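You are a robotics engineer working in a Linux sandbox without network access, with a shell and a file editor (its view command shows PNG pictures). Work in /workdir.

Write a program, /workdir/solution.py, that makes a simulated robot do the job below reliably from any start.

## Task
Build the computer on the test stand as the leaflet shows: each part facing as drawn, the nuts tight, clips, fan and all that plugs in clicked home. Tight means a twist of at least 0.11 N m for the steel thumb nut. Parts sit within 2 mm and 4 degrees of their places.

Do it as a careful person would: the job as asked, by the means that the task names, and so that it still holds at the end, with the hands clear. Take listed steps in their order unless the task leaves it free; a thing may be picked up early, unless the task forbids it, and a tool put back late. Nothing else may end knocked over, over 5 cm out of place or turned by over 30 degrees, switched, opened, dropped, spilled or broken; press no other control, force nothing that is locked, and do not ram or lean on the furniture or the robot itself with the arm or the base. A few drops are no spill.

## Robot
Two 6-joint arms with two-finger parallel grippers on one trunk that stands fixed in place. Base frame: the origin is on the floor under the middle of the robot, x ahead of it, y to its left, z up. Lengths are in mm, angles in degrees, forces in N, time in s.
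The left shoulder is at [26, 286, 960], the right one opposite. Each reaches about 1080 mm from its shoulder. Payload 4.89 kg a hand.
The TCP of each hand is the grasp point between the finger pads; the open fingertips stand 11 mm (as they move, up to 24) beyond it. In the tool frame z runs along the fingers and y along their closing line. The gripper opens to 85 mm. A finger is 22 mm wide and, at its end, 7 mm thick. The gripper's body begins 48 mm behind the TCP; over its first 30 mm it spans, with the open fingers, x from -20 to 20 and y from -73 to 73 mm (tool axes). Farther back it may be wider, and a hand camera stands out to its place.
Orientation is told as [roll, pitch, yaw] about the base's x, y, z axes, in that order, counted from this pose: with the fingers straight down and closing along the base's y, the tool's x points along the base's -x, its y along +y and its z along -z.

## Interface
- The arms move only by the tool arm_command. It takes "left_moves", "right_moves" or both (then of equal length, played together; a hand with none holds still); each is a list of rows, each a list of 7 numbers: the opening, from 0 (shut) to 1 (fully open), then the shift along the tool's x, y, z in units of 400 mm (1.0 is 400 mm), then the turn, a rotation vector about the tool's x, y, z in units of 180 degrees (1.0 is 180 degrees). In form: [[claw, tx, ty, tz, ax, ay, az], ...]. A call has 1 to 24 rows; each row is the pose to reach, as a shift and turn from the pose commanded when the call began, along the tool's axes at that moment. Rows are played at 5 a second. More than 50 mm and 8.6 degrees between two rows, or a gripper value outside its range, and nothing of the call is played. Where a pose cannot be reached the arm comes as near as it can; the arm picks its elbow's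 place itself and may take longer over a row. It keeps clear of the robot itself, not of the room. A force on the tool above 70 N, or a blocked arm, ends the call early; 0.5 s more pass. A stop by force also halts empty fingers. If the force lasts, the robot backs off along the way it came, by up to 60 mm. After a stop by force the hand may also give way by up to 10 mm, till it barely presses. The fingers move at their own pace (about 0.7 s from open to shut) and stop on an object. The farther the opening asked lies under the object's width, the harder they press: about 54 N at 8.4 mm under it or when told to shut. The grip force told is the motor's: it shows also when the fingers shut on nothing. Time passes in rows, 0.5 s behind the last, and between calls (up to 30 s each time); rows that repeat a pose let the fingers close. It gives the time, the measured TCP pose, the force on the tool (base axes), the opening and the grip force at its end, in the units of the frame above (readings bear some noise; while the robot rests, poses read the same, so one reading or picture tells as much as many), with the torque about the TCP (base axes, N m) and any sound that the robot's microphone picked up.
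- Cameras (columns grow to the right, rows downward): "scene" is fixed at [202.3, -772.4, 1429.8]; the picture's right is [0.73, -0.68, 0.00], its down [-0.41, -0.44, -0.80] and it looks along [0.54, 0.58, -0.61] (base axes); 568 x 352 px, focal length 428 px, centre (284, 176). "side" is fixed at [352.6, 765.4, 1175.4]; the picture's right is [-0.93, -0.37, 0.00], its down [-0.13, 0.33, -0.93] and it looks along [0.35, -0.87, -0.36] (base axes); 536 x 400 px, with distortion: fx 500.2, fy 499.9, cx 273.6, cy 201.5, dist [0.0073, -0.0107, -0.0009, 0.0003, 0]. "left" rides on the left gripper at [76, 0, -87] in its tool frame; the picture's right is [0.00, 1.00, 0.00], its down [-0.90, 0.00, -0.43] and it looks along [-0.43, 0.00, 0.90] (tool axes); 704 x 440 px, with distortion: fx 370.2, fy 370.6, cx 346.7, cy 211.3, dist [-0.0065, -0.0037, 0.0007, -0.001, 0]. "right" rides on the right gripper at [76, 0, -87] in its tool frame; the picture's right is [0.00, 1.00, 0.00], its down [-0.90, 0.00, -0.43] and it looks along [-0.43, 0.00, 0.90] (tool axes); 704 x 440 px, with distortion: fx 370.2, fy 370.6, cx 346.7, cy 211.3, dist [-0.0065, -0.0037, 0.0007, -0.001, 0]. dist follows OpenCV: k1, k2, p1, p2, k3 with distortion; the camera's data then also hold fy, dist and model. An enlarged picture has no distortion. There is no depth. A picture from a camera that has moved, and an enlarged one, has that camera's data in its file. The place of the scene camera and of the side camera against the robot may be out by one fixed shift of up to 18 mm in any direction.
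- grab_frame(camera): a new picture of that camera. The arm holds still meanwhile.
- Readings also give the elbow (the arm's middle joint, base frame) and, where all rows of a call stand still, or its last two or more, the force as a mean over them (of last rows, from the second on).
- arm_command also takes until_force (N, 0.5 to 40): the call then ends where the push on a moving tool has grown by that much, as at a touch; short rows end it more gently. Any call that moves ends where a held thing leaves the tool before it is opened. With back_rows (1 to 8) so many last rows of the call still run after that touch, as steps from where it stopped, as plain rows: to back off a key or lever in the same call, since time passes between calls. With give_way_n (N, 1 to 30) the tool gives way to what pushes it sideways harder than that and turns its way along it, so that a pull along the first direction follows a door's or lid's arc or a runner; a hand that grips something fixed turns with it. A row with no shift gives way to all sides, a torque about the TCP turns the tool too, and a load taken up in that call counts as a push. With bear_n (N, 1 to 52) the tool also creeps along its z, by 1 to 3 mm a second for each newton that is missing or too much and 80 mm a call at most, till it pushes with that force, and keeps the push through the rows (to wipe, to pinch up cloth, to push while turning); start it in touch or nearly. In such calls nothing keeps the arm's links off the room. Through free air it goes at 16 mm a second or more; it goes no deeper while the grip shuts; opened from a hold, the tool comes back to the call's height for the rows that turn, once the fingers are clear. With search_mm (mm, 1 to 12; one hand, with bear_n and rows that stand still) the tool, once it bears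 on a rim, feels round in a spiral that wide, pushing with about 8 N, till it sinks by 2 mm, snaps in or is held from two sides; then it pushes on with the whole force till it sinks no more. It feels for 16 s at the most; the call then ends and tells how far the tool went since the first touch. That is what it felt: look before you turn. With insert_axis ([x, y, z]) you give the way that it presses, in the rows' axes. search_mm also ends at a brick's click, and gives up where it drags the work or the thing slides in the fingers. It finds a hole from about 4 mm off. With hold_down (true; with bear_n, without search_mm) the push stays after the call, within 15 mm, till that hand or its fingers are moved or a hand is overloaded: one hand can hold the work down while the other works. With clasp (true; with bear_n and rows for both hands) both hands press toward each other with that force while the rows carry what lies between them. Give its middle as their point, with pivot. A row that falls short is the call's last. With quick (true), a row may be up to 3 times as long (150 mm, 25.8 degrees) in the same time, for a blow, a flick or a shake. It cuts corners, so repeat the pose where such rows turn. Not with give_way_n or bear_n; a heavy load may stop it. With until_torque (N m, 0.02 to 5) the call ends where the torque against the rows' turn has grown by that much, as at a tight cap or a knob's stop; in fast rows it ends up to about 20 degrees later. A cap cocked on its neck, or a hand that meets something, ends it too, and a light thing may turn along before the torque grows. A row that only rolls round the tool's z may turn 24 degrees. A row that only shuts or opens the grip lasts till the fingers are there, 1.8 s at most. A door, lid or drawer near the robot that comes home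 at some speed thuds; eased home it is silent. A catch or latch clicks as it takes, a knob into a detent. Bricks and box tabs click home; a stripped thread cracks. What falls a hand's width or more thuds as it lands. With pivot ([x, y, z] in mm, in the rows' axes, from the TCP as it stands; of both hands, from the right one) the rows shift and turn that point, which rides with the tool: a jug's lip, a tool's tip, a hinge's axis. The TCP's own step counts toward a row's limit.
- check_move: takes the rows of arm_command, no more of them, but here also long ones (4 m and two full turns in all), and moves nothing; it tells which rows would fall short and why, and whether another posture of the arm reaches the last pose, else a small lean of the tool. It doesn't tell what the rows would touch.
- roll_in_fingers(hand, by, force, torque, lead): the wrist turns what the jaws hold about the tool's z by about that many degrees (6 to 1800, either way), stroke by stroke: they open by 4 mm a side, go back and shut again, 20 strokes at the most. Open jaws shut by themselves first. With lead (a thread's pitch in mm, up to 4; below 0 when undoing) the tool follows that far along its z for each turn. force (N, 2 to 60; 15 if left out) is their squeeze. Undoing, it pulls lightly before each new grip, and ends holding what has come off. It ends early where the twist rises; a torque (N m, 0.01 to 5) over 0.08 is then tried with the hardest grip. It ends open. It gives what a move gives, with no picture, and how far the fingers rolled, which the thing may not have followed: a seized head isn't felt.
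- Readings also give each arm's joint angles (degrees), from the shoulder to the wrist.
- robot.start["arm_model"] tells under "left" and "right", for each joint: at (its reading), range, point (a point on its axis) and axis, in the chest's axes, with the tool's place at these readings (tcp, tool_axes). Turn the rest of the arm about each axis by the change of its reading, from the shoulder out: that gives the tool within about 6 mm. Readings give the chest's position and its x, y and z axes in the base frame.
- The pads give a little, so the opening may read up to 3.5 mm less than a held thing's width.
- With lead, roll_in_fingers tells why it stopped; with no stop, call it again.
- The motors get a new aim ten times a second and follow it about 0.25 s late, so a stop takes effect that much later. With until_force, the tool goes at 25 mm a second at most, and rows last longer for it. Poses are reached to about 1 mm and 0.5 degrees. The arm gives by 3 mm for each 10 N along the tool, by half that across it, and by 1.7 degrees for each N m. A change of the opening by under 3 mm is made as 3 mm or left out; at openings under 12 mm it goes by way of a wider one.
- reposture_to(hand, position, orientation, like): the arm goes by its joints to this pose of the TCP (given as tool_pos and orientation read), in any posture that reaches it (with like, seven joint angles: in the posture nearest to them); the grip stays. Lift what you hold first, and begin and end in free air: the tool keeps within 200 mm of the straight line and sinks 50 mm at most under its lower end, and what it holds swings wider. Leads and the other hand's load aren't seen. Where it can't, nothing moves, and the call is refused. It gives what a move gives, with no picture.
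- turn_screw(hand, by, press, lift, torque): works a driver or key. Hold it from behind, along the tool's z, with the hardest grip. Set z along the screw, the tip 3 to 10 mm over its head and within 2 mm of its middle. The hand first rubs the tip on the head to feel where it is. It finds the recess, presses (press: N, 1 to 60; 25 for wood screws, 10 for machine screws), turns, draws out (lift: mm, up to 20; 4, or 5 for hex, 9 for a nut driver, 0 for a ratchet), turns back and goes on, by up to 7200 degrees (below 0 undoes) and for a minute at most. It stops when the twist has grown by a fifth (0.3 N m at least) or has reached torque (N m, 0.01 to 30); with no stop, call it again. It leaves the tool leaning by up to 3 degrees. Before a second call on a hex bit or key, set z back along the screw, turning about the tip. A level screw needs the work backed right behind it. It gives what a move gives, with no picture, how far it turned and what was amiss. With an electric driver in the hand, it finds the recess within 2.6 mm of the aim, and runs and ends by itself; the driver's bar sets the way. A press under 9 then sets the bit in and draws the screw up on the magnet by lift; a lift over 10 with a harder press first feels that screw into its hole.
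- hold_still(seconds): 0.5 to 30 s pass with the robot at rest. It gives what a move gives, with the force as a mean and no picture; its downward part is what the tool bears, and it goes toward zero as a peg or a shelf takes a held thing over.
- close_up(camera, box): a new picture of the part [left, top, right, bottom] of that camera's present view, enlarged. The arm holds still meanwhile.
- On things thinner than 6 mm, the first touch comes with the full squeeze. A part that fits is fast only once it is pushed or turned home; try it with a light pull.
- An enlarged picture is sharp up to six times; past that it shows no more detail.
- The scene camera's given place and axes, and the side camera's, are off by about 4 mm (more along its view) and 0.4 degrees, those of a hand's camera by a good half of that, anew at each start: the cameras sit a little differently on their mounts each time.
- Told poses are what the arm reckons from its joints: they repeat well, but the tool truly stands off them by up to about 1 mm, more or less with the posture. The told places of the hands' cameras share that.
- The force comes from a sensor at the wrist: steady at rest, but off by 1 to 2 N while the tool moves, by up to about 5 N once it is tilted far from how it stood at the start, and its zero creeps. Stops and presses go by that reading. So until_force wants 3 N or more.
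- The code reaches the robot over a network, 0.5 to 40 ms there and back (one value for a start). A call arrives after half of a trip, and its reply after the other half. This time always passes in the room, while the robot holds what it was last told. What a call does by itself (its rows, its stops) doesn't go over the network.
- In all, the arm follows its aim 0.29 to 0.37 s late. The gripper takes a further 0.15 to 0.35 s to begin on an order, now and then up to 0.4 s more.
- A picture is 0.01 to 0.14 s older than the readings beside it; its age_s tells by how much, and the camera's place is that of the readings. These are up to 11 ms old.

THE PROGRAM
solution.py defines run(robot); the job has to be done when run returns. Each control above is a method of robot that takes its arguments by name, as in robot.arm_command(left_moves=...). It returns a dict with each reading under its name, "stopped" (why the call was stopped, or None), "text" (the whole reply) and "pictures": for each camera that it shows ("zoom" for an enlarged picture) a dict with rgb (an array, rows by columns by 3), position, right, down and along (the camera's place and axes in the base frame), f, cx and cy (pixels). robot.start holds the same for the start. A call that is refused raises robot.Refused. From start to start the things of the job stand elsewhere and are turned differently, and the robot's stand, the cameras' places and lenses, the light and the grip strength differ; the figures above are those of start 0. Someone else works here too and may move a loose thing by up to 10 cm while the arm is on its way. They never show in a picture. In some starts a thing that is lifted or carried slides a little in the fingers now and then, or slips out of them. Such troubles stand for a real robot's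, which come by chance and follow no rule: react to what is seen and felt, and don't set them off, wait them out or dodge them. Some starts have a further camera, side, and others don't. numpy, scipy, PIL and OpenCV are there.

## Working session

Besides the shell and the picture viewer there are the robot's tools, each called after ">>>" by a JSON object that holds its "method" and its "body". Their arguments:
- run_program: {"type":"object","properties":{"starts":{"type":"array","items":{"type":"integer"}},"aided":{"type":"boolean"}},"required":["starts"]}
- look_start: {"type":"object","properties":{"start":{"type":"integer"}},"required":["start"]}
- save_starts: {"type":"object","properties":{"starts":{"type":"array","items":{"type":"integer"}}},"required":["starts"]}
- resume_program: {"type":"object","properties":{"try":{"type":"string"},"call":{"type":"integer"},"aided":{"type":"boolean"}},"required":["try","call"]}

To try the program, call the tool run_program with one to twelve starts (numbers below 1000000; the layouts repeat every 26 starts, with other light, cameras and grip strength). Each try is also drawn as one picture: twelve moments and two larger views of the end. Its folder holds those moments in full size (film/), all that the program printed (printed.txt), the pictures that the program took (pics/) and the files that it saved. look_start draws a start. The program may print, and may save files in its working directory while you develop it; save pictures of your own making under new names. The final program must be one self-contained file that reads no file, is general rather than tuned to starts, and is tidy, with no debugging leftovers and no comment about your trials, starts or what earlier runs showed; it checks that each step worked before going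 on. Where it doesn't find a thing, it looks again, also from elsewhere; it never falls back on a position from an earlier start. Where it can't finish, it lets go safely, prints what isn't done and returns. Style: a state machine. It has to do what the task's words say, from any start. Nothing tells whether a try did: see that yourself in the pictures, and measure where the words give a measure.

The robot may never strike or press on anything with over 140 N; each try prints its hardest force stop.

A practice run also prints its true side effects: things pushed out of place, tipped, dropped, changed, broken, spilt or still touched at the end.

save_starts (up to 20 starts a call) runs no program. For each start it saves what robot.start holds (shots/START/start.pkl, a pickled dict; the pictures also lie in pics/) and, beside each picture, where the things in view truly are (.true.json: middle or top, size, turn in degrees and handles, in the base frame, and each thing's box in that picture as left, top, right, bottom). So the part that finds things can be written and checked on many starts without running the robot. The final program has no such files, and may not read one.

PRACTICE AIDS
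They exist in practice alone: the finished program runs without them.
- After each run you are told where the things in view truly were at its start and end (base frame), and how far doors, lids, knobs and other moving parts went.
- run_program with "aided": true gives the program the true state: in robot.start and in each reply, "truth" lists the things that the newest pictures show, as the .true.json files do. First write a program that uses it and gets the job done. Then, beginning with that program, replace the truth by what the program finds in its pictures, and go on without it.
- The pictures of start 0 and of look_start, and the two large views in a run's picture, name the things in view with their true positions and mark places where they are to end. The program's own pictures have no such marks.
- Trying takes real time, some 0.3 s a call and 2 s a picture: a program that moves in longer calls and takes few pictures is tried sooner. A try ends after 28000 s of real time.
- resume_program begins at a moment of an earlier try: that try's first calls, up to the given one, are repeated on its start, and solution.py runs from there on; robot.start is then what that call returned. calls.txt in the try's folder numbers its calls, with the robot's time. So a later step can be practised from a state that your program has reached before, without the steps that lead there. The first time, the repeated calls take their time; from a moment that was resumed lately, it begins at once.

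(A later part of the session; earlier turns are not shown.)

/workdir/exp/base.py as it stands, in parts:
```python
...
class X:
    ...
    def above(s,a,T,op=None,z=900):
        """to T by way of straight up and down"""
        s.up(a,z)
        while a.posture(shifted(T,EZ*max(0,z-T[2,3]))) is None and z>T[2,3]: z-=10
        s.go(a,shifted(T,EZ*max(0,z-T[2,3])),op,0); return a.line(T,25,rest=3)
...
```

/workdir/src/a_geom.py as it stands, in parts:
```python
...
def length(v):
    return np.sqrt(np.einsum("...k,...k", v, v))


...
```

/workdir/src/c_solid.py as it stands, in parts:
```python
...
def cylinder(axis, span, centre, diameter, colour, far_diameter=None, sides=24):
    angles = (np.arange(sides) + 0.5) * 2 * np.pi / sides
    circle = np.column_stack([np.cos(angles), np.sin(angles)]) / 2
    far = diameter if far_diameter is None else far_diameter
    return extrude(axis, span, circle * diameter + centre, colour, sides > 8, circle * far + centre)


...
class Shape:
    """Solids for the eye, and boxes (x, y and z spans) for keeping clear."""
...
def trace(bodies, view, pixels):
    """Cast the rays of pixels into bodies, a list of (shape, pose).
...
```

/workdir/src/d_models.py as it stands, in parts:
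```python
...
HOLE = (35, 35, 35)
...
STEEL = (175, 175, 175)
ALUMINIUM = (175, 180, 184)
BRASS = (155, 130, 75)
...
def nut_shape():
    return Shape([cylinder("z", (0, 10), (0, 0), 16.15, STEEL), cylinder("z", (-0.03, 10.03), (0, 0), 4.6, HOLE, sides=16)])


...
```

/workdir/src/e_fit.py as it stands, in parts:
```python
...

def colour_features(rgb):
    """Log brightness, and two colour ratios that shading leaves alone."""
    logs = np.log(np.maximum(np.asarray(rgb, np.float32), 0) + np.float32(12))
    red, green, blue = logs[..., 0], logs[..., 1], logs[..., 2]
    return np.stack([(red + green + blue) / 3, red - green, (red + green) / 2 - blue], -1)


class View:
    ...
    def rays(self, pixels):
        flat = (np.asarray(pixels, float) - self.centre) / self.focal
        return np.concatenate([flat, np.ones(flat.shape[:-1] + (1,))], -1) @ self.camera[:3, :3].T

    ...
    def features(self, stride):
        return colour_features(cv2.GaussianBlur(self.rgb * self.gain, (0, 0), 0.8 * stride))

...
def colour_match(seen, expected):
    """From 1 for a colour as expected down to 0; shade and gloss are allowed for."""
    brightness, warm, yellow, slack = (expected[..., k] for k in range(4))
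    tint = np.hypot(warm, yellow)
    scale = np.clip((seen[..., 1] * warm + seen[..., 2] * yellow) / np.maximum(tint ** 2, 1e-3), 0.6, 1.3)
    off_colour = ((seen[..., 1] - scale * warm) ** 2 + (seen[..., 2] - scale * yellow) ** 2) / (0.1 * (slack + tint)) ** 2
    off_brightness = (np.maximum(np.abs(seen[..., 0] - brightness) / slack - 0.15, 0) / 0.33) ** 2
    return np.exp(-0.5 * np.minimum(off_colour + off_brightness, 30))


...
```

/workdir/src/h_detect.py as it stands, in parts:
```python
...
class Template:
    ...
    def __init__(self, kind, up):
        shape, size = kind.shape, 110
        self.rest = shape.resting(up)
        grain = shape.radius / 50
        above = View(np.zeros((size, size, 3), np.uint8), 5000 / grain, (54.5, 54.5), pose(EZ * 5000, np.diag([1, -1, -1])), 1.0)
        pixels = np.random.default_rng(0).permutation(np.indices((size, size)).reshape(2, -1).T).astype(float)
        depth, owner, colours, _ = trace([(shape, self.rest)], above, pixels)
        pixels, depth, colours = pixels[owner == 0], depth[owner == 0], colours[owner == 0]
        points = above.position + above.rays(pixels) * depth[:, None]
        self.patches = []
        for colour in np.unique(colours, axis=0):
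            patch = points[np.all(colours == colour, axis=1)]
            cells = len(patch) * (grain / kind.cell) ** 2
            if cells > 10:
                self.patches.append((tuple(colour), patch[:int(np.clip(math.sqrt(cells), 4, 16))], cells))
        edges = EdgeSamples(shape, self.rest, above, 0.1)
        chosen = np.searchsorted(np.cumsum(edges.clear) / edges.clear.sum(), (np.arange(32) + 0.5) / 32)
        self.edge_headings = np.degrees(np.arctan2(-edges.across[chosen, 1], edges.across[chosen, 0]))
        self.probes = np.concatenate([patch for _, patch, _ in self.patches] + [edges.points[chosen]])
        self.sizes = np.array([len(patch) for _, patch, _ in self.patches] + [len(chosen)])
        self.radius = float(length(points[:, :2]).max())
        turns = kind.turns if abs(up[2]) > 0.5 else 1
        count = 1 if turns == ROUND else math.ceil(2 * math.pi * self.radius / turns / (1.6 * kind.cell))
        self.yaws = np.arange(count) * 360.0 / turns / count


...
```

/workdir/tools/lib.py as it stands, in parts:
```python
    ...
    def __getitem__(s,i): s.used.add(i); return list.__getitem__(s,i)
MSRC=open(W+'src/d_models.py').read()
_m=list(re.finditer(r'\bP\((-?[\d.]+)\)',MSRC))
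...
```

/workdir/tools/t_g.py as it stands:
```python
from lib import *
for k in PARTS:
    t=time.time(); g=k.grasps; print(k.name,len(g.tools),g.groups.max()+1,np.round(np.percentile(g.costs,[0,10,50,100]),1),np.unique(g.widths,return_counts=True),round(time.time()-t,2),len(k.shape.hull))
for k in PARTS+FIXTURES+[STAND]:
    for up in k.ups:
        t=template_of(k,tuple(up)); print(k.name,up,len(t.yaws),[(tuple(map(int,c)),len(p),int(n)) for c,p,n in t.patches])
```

View /workdir/v/a.png

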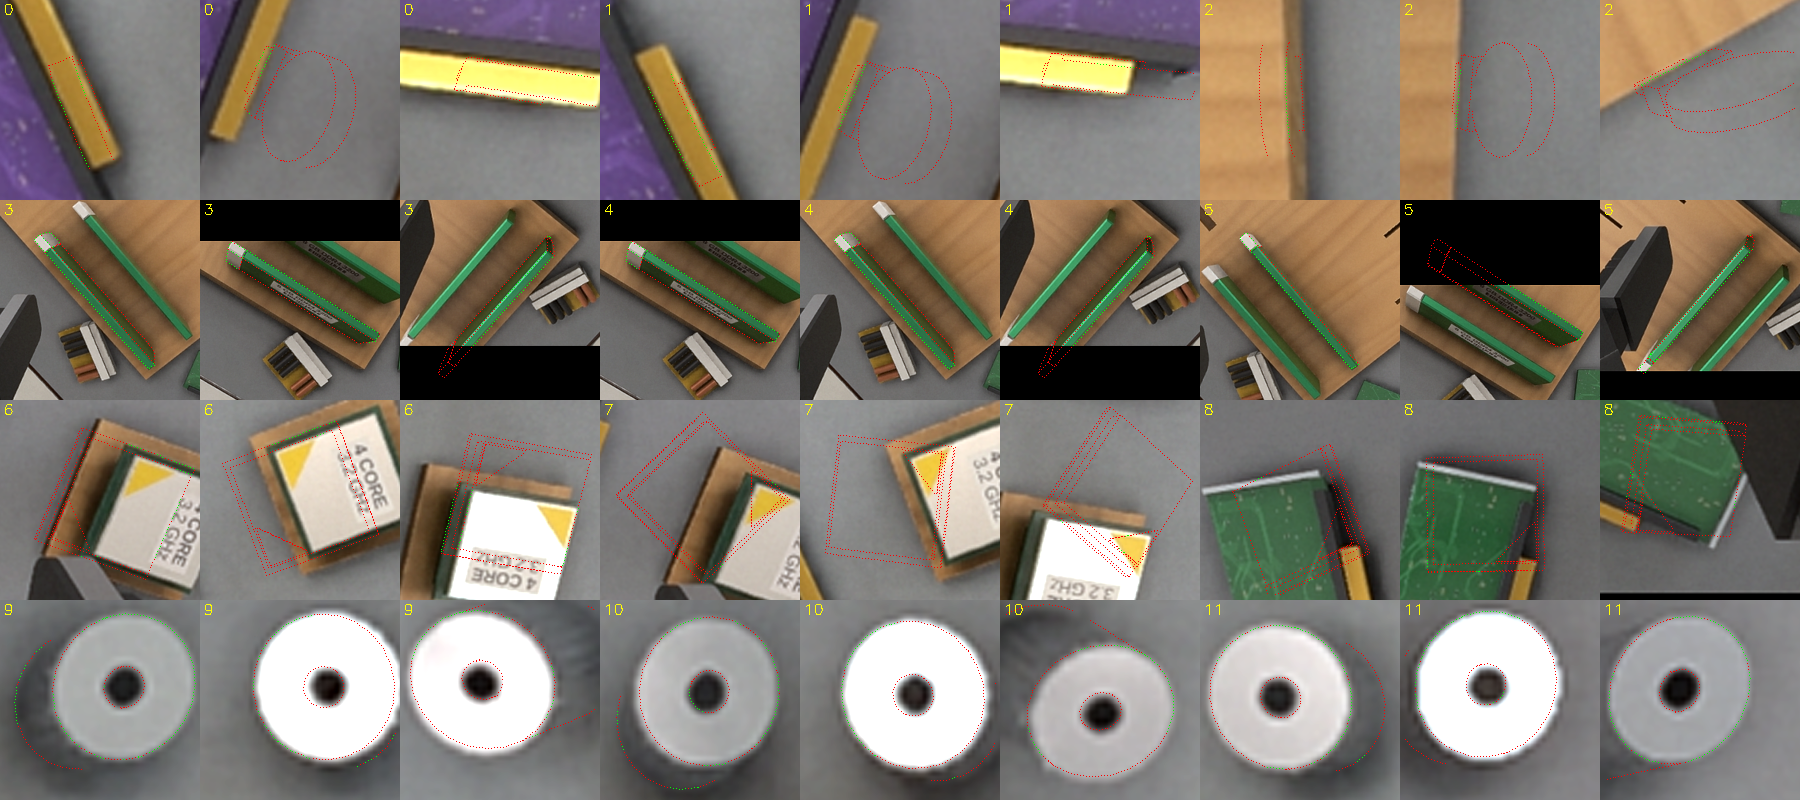

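```bash
cd /workdir && python - <<'EOF'
p='src/e_fit.py'; s=open(p).read()
s=s.replace('''        return colour_features(cv2.GaussianBlur(self.rgb * self.gain, (0, 0), 0.8 * stride))''','''        balanced = self.rgb * self.gain
        glare = cv2.inRange(self.rgb, (235, 235, 235), (255, 255, 255)) > 0
        balanced[glare] = 255 * np.min(self.gain)
        return colour_features(cv2.GaussianBlur(balanced, (0, 0), 0.8 * stride))''')
s=s.replace('''    off_brightness = (np.maximum(np.abs(seen[..., 0] - brightness) / slack - 0.15, 0) / 0.33) ** 2
''','''    gap = np.abs(np.clip(seen[..., 0], DARK, BRIGHT) - np.clip(brightness, DARK, BRIGHT))
    off_brightness = (np.maximum(gap / slack - 0.15, 0) / 0.33) ** 2
''')
s=s.replace('''def colour_features(rgb):''','''DARK, BRIGHT = math.log(55), math.log(220)


def colour_features(rgb):''')
open(p,'w').write(s)
p='src/d_models.py'; s=open(p).read()
s=s.replace('''    return Shape([cylinder("z", (0, 10), (0, 0), 16.15, STEEL), cylinder("z", (-0.03, 10.03), (0, 0), 4.6, HOLE, sides=16)])''','''    return Shape([cylinder("z", (0, 10), (0, 0), 16.1, STEEL), cylinder("z", (0.3, 9.7), (0, 0), 16.2, KNURL),
                  cylinder("z", (-0.03, 10.03), (0, 0), 4.4, HOLE, sides=16)])''')
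s=s.replace('ALUMINIUM =','KNURL = (135, 135, 135)\nALUMINIUM =',1)
open(p,'w').write(s)
p='src/h_detect.py'; s=open(p).read()
i=s.index('        pixels = np.random.default_rng'); j=s.index('        edges = EdgeSamples')
s=s[:i]+'''        pixels = np.indices((size, size), float).reshape(2, -1).T
        depth, owner, colours, _ = trace([(shape, self.rest)], above, pixels)
        points = above.position + above.rays(pixels) * np.where(owner == 0, depth, 5000)[:, None]
        self.patches = []
        for colour in np.unique(colours[owner == 0], axis=0):
            mask = np.all(colours == colour, axis=1).reshape(size, size)
            cells = mask.sum() * (grain / kind.cell) ** 2
            if cells > 10 and ndimage.distance_transform_edt(mask).max() - 0.5 > 0.7 * kind.cell / grain:
                patch = np.random.default_rng(0).permutation(points[mask.ravel()])
                self.patches.append((tuple(colour), patch[:int(np.clip(math.sqrt(cells), 4, 16))], cells))
'''+s[j:]
s=s.replace("length(points[:, :2]).max()","length(points[owner == 0, :2]).max()")
open(p,'w').write(s)
EOF
cd tools && export OMP_NUM_THREADS=1 OPENBLAS_NUM_THREADS=1 && python t_g.py | tail -21 | cut -c1-200;  python t_det.py n 0 1 && python t_dbg.py 1 CELL,PROCESSOR,NUT 5
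```

```text
mainboard [0. 0. 1.] 142 [((58, 58, 58), 16, 360), ((68, 88, 114), 16, 1974), ((175, 180, 184), 10, 112), ((185, 68, 63), 6, 47)]
graphics card [0. 1. 0.] 131 [((58, 58, 58), 10, 114), ((135, 65, 62), 16, 1441), ((175, 142, 60), 10, 108)]
graphics card [0. 0. 1.] 119 [((58, 58, 58), 12, 147), ((185, 68, 63), 12, 152)]
network card [0. 1. 0.] 82 [((55, 100, 65), 16, 613), ((175, 142, 60), 6, 37)]
network card [0. 0. 1.] 72 [((175, 175, 175), 5, 34)]
diagnostic card [0. 1. 0.] 80 [((95, 68, 128), 16, 541), ((175, 142, 60), 7, 57)]
diagnostic card [0. 0. 1.] 72 []
cooler [0. 0. 1.] 54 [((58, 58, 58), 8, 65), ((90, 90, 90), 4, 19), ((175, 180, 184), 16, 983)]
fan [0. 0. 1.] 18 [((58, 58, 58), 15, 228), ((85, 85, 82), 16, 343), ((205, 203, 200), 8, 70)]
memory module [0. 0. 1.] 130 [((48, 122, 78), 12, 167), ((205, 203, 200), 4, 16)]
power module [1. 0. 0.] 62 [((58, 58, 58), 9, 93), ((140, 115, 48), 12, 154), ((160, 100, 68), 7, 62), ((205, 203, 200), 13, 174)]
storage stick [0. 0. 1.] 81 [((58, 58, 58), 16, 390), ((205, 118, 56), 6, 45)]
processor [0. 0. 1.] 51 [((205, 203, 200), 15, 251), ((210, 180, 56), 4, 21)]
cooler clip [1. 0. 0.] 36 [((61, 105, 175), 10, 111)]
coin cell [0. 0. 1.] 42 [((210, 180, 56), 9, 93)]
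beeper [1. 0. 0.] 42 [((58, 58, 58), 11, 141), ((175, 142, 60), 5, 28)]
thumb nut [0. 0. 1.] 1 [((35, 35, 35), 4, 14), ((175, 175, 175), 13, 187)]
rack [0. 0. 1.] 162 [((175, 140, 95), 16, 3435)]
block [0. 0. 1.] 101 [((95, 68, 45), 4, 24), ((175, 140, 95), 16, 1035)]
board rest [0. 0. 1.] 56 [((175, 140, 95), 16, 516)]
test stand [0. 0. 1.] 159 [((180, 181, 178), 16, 3252)]Traceback (most recent call last):
  File "/workdir/tools/t_det.py", line 37, in <module>
    sc.discover(d['sights'],PARTS[:1]+FIXTURES+PARTS[1:]); t1=time.process_time()-t
    ~~~~~~~~~~~^^^^^^^^^^^^^^^^^^^^^^^^^^^^^^^^^^^^^^^^^^
  File "/workdir/src/i_scene.py", line 92, in discover
    for kind, matches in candidates(kinds, sights, all_ups).items():
                         ~~~~~~~~~~^^^^^^^^^^^^^^^^^^^^^^^^
  File "/workdir/src/h_detect.py", line 132, in candidates
    found[kind] += [(*match, view) for match in plan.matches(template_of(kind, tuple(up)), 2 * kind.count)]
                                                ~~~~~~~~~~~~^^^^^^^^^^^^^^^^^^^^^^^^^^^^^^^^^^^^^^^^^^^^^^
  File "/workdir/src/h_detect.py", line 114, in matches
    scores = (means[-1] * np.exp(np.average(np.log(0.05 + 0.95 * means[:-1]), 0, template.sizes[:-1]))).T
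                                 ~~~~~~~~~~^^^^^^^^^^^^^^^^^^^^^^^^^^^^^^^^^^^^^^^^^^^^^^^^^^^^^^^^^^
    raise ZeroDivisionError(
        "Weights sum to zero, can't be normalized")
ZeroDivisionError: Weights sum to zero, can't be normalized
```

View /workdir/v/a.png

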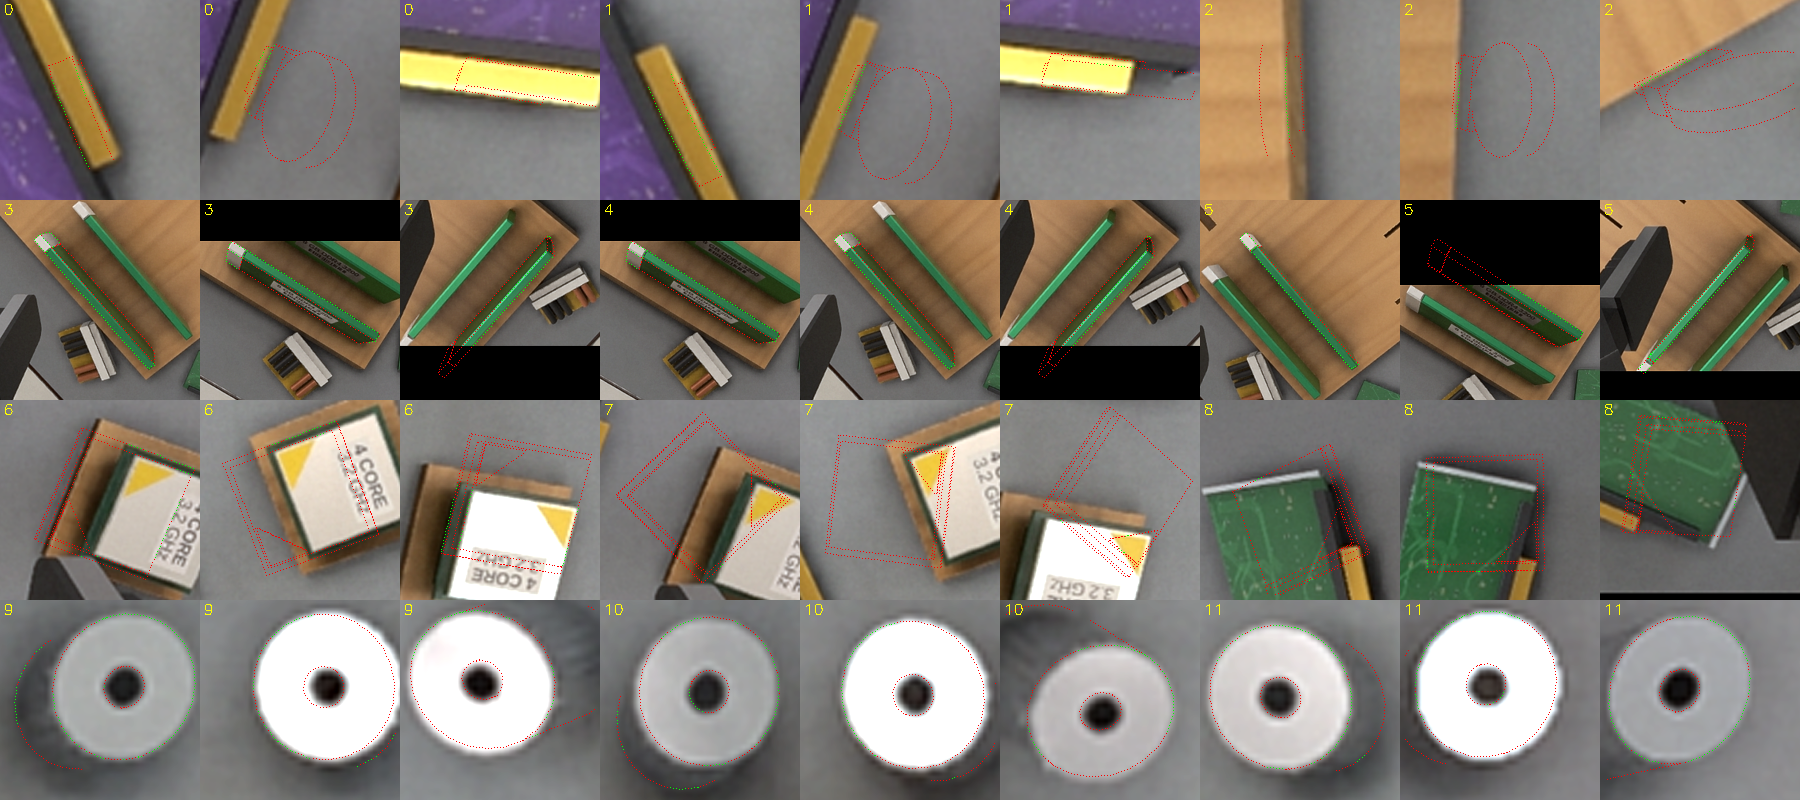

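```bash
cd /workdir; ls; wc -l src/*.py; cat src/a_geom.py src/b_kin.py
```

```text
exp
old
pics
runs
shots
solution.py
src
start0
tools
v
  134 src/a_geom.py
   76 src/b_kin.py
  129 src/c_solid.py
  231 src/d_models.py
  296 src/e_fit.py
   85 src/f_clear.py
  153 src/g_kinds.py
  176 src/h_detect.py
  127 src/i_scene.py
  108 src/j_arm.py
   70 src/k_travel.py
   31 src/l_calib.py
 1616 total
import functools
import itertools
import math

import cv2
import numpy as np
from scipy import ndimage
from scipy.spatial import ConvexHull
from scipy.spatial.transform import Rotation

# ----------------------------------------------------------------------------
# Geometry.  Poses are 4x4 matrices; lengths are in mm and angles in degrees.
# ----------------------------------------------------------------------------

EX, EY, EZ = np.eye(3)
FINGERS_DOWN = np.diag([-1.0, 1.0, -1.0])


def vec(*values):
    return np.array(values, float)


def length(v):
    return np.sqrt(np.einsum("...k,...k", v, v))


def unit(v):
    return v / np.maximum(length(v), 1e-12)[..., None]


def dot(a, b):
    return np.einsum("...k,...k", a, b)[..., None]


def rot_from_vector(v):
    """Rotation matrix of a rotation vector given in degrees."""
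    return cv2.Rodrigues(np.radians(np.asarray(v, float)))[0]


def rot_vector(rotation):
    """Rotation vector, in degrees, of a rotation matrix."""
    return Rotation.from_matrix(rotation[:3, :3]).as_rotvec(degrees=True)


def rot(axis, angle):
    return rot_from_vector(unit(axis) * angle)


def pose(position=(0, 0, 0), rotation=np.eye(3)):
    """A pose, or an array of them for arrays of positions or rotations."""
    t = np.zeros(np.broadcast_shapes(np.shape(position)[:-1], np.shape(rotation)[:-2]) + (4, 4))
    t[..., :3, :3], t[..., :3, 3], t[..., 3, 3] = rotation, position, 1
    return t


def inverse(t):
    return pose(-t[:3, :3].T @ t[:3, 3], t[:3, :3].T)


def apply(t, points):
    return np.asarray(points, float) @ t[:3, :3].T + t[:3, 3]


def shifted(t, offset):
    """The pose moved by an offset given in the parent frame."""
    return pose(t[..., :3, 3] + offset, t[..., :3, :3])


def backed(tool, way):
    """The tool's pose drawn back along its fingers."""
    return shifted(tool, -way * tool[..., :3, 2])


def turned(t, axis, angle, point=None):
    """The pose turned about an axis of the parent frame through a point (its own origin by default)."""
    point = t[:3, 3] if point is None else np.asarray(point, float)
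    r = rot(axis, angle)
    return pose(point + r @ (t[:3, 3] - point), r @ t[:3, :3])


def frame_zy(z, y):
    """Rotation with the given z axis and a y axis as near to the given one as can be."""
    z = unit(z)
    x = unit(np.cross(y, z))
    return np.stack([x, np.cross(z, x), np.broadcast_to(z, x.shape)], -1)


def angle_between(a, b):
    return np.degrees(np.arccos(np.clip(np.sum(unit(a) * unit(b), -1), -1, 1)))


def rot_between(a, b):
    """The smallest rotation that takes direction a to direction b."""
    axis = np.cross(a, b)
    if length(axis) < 1e-9:
        axis = np.cross(a, EX if abs(unit(a)[0]) < 0.9 else EY)
    return rot(axis, angle_between(a, b))


def distance(a, b):
    """Shift and turn between two poses."""
    cosine = (np.sum(a[..., :3, :3] * b[..., :3, :3], (-2, -1)) - 1) / 2
    return length(a[..., :3, 3] - b[..., :3, 3]), np.degrees(np.arccos(np.clip(cosine, -1, 1)))


def blend(a, b, share):
    turn = rot_vector(a[:3, :3].T @ b[:3, :3])
    return pose(a[:3, 3] + share * (b[:3, 3] - a[:3, 3]), a[:3, :3] @ rot_from_vector(turn * share))


def line_of_poses(a, b, step, turn_step):
    """Poses from a (left out) to b in even steps."""
    shift, turn = distance(a, b)
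    count = max(1, math.ceil(max(shift / step, turn / turn_step) - 1e-9))
    return [blend(a, b, k / count) for k in range(1, count + 1)]


def wrap(angle):
    return (angle + 180.0) % 360.0 - 180.0


def heading(v):
    return math.degrees(math.atan2(v[1], v[0]))


def direction(angle):
    """The level unit vector with a heading, or an array of them."""
    radians = np.radians(angle)[..., None]
    return EX * np.cos(radians) + EY * np.sin(radians)


def yaws(count):
    """Evenly spread rotations about z."""
    return np.array([rot(EZ, 360.0 * k / count) for k in range(count)])


# ----------------------------------------------------------------------------
# Arm kinematics: base turn, three parallel joints and a wrist.
# ----------------------------------------------------------------------------

class Kinematics:
    """Closed-form kinematics of one arm, in the posture family that the arm starts in."""

    def __init__(self, model, chest):
        moving = [0, 1, 3, 4, 5, 6]
        points = apply(chest, np.array(model["point"])[moving])
        axes = np.array(model["axis"])[moving] @ chest[:3, :3].T
        tcp = apply(chest, model["tcp"])
        self.limits = np.array(model["range"], float)[moving]
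        self.limits[2, 0], self.limits[4, 0] = 10.0, 12.0
        self.base = points[0]
        self.mirror = 1.0 if axes[0][2] > 0 else -1.0
        across = unit(axes[1])

        def in_plane(a, b):
            return float(np.linalg.norm((b - a) - across * ((b - a) @ across)))

        self.upper = in_plane(points[1], points[2])
        self.fore = in_plane(points[2], points[3])
        self.offset = abs(float((points[4] - points[0]) @ across))
        self.wrist = abs(float((points[5] - points[4]) @ axes[4]))
        self.hand = abs(float((tcp - points[4]) @ axes[5]))

    def _frame(self, turn, pitch):
        """The arm plane's normal, and the directions along and across the last link in that plane."""
        out = EX * np.cos(turn) + EY * self.mirror * np.sin(turn)
        inward = -EX * np.sin(turn) + EY * self.mirror * np.cos(turn)
        return out, inward, out * np.cos(pitch) - EZ * np.sin(pitch), -out * np.sin(pitch) - EZ * np.cos(pitch)

    def chain(self, q):
        """Tool poses, and the joint centres from the shoulder to the wrist, for any array of postures."""
        a1, a2, a3, a4, a5, a6 = np.moveaxis(np.radians(q), -1, 0)[..., None]
        out, inward, link, down = self._frame(a1, a2 + a3 - a4)
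        elbow = self.base + self.upper * (out * np.sin(a2) + EZ * np.cos(a2))
        first = elbow + self.fore * (out * np.sin(a2 + a3) + EZ * np.cos(a2 + a3))
        second = first + inward * self.offset
        third = second + link * self.wrist
        z = down * np.sin(a5) + inward * np.cos(a5)
        x = -link * np.cos(a6) + (inward * np.sin(a5) - down * np.cos(a5)) * np.sin(a6)
        return pose(third + z * self.hand, np.stack([x, np.cross(z, x), z], -1)), (elbow, first, second, third, inward)

    def forward(self, q):
        return self.chain(q)[0]

    def solve(self, tools):
        """Joint angles for any array of tool poses; not numbers where out of reach."""
        x, z = tools[..., :3, 0], tools[..., :3, 2]
        third = tools[..., :3, 3] - z * self.hand - self.base
        with np.errstate(invalid="ignore", divide="ignore"):
            a1 = (np.arctan2(self.mirror * third[..., 1], third[..., 0])
                  - np.arcsin(self.offset / np.hypot(third[..., 0], third[..., 1])))[..., None]
            out = self._frame(a1, 0.0)[0]
            pitch = np.arctan2(-dot(z, out), -z[..., 2:])
            _, inward, link, down = self._frame(a1, pitch)
            a5 = np.arccos(np.clip(dot(z, inward), -1, 1))
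            a6 = np.arctan2(dot(x, inward * np.sin(a5) - down * np.cos(a5)), -dot(x, link))
            first = third - link * self.wrist
            reach, height = dot(first, out), first[..., 2:]
            cosine = (reach ** 2 + height ** 2 - self.upper ** 2 - self.fore ** 2) / (2 * self.upper * self.fore)
            a3 = np.arccos(cosine)
        a2 = np.arctan2(reach, height) - np.arctan2(self.fore * np.sin(a3), self.upper + self.fore * cosine)
        return np.degrees(np.concatenate([a1, a2, a3, a2 + a3 - pitch, a5, a6], -1))

    def margin(self, q):
        """Degrees to the nearest joint limit or singular posture; far below 0 out of reach."""
        return np.nan_to_num(np.minimum(q - self.limits[:, 0], self.limits[:, 1] - q).min(-1), nan=-180.0)

    def ease(self, tools):
        """The margin with which tool poses are reached."""
        return self.margin(self.solve(tools))
```

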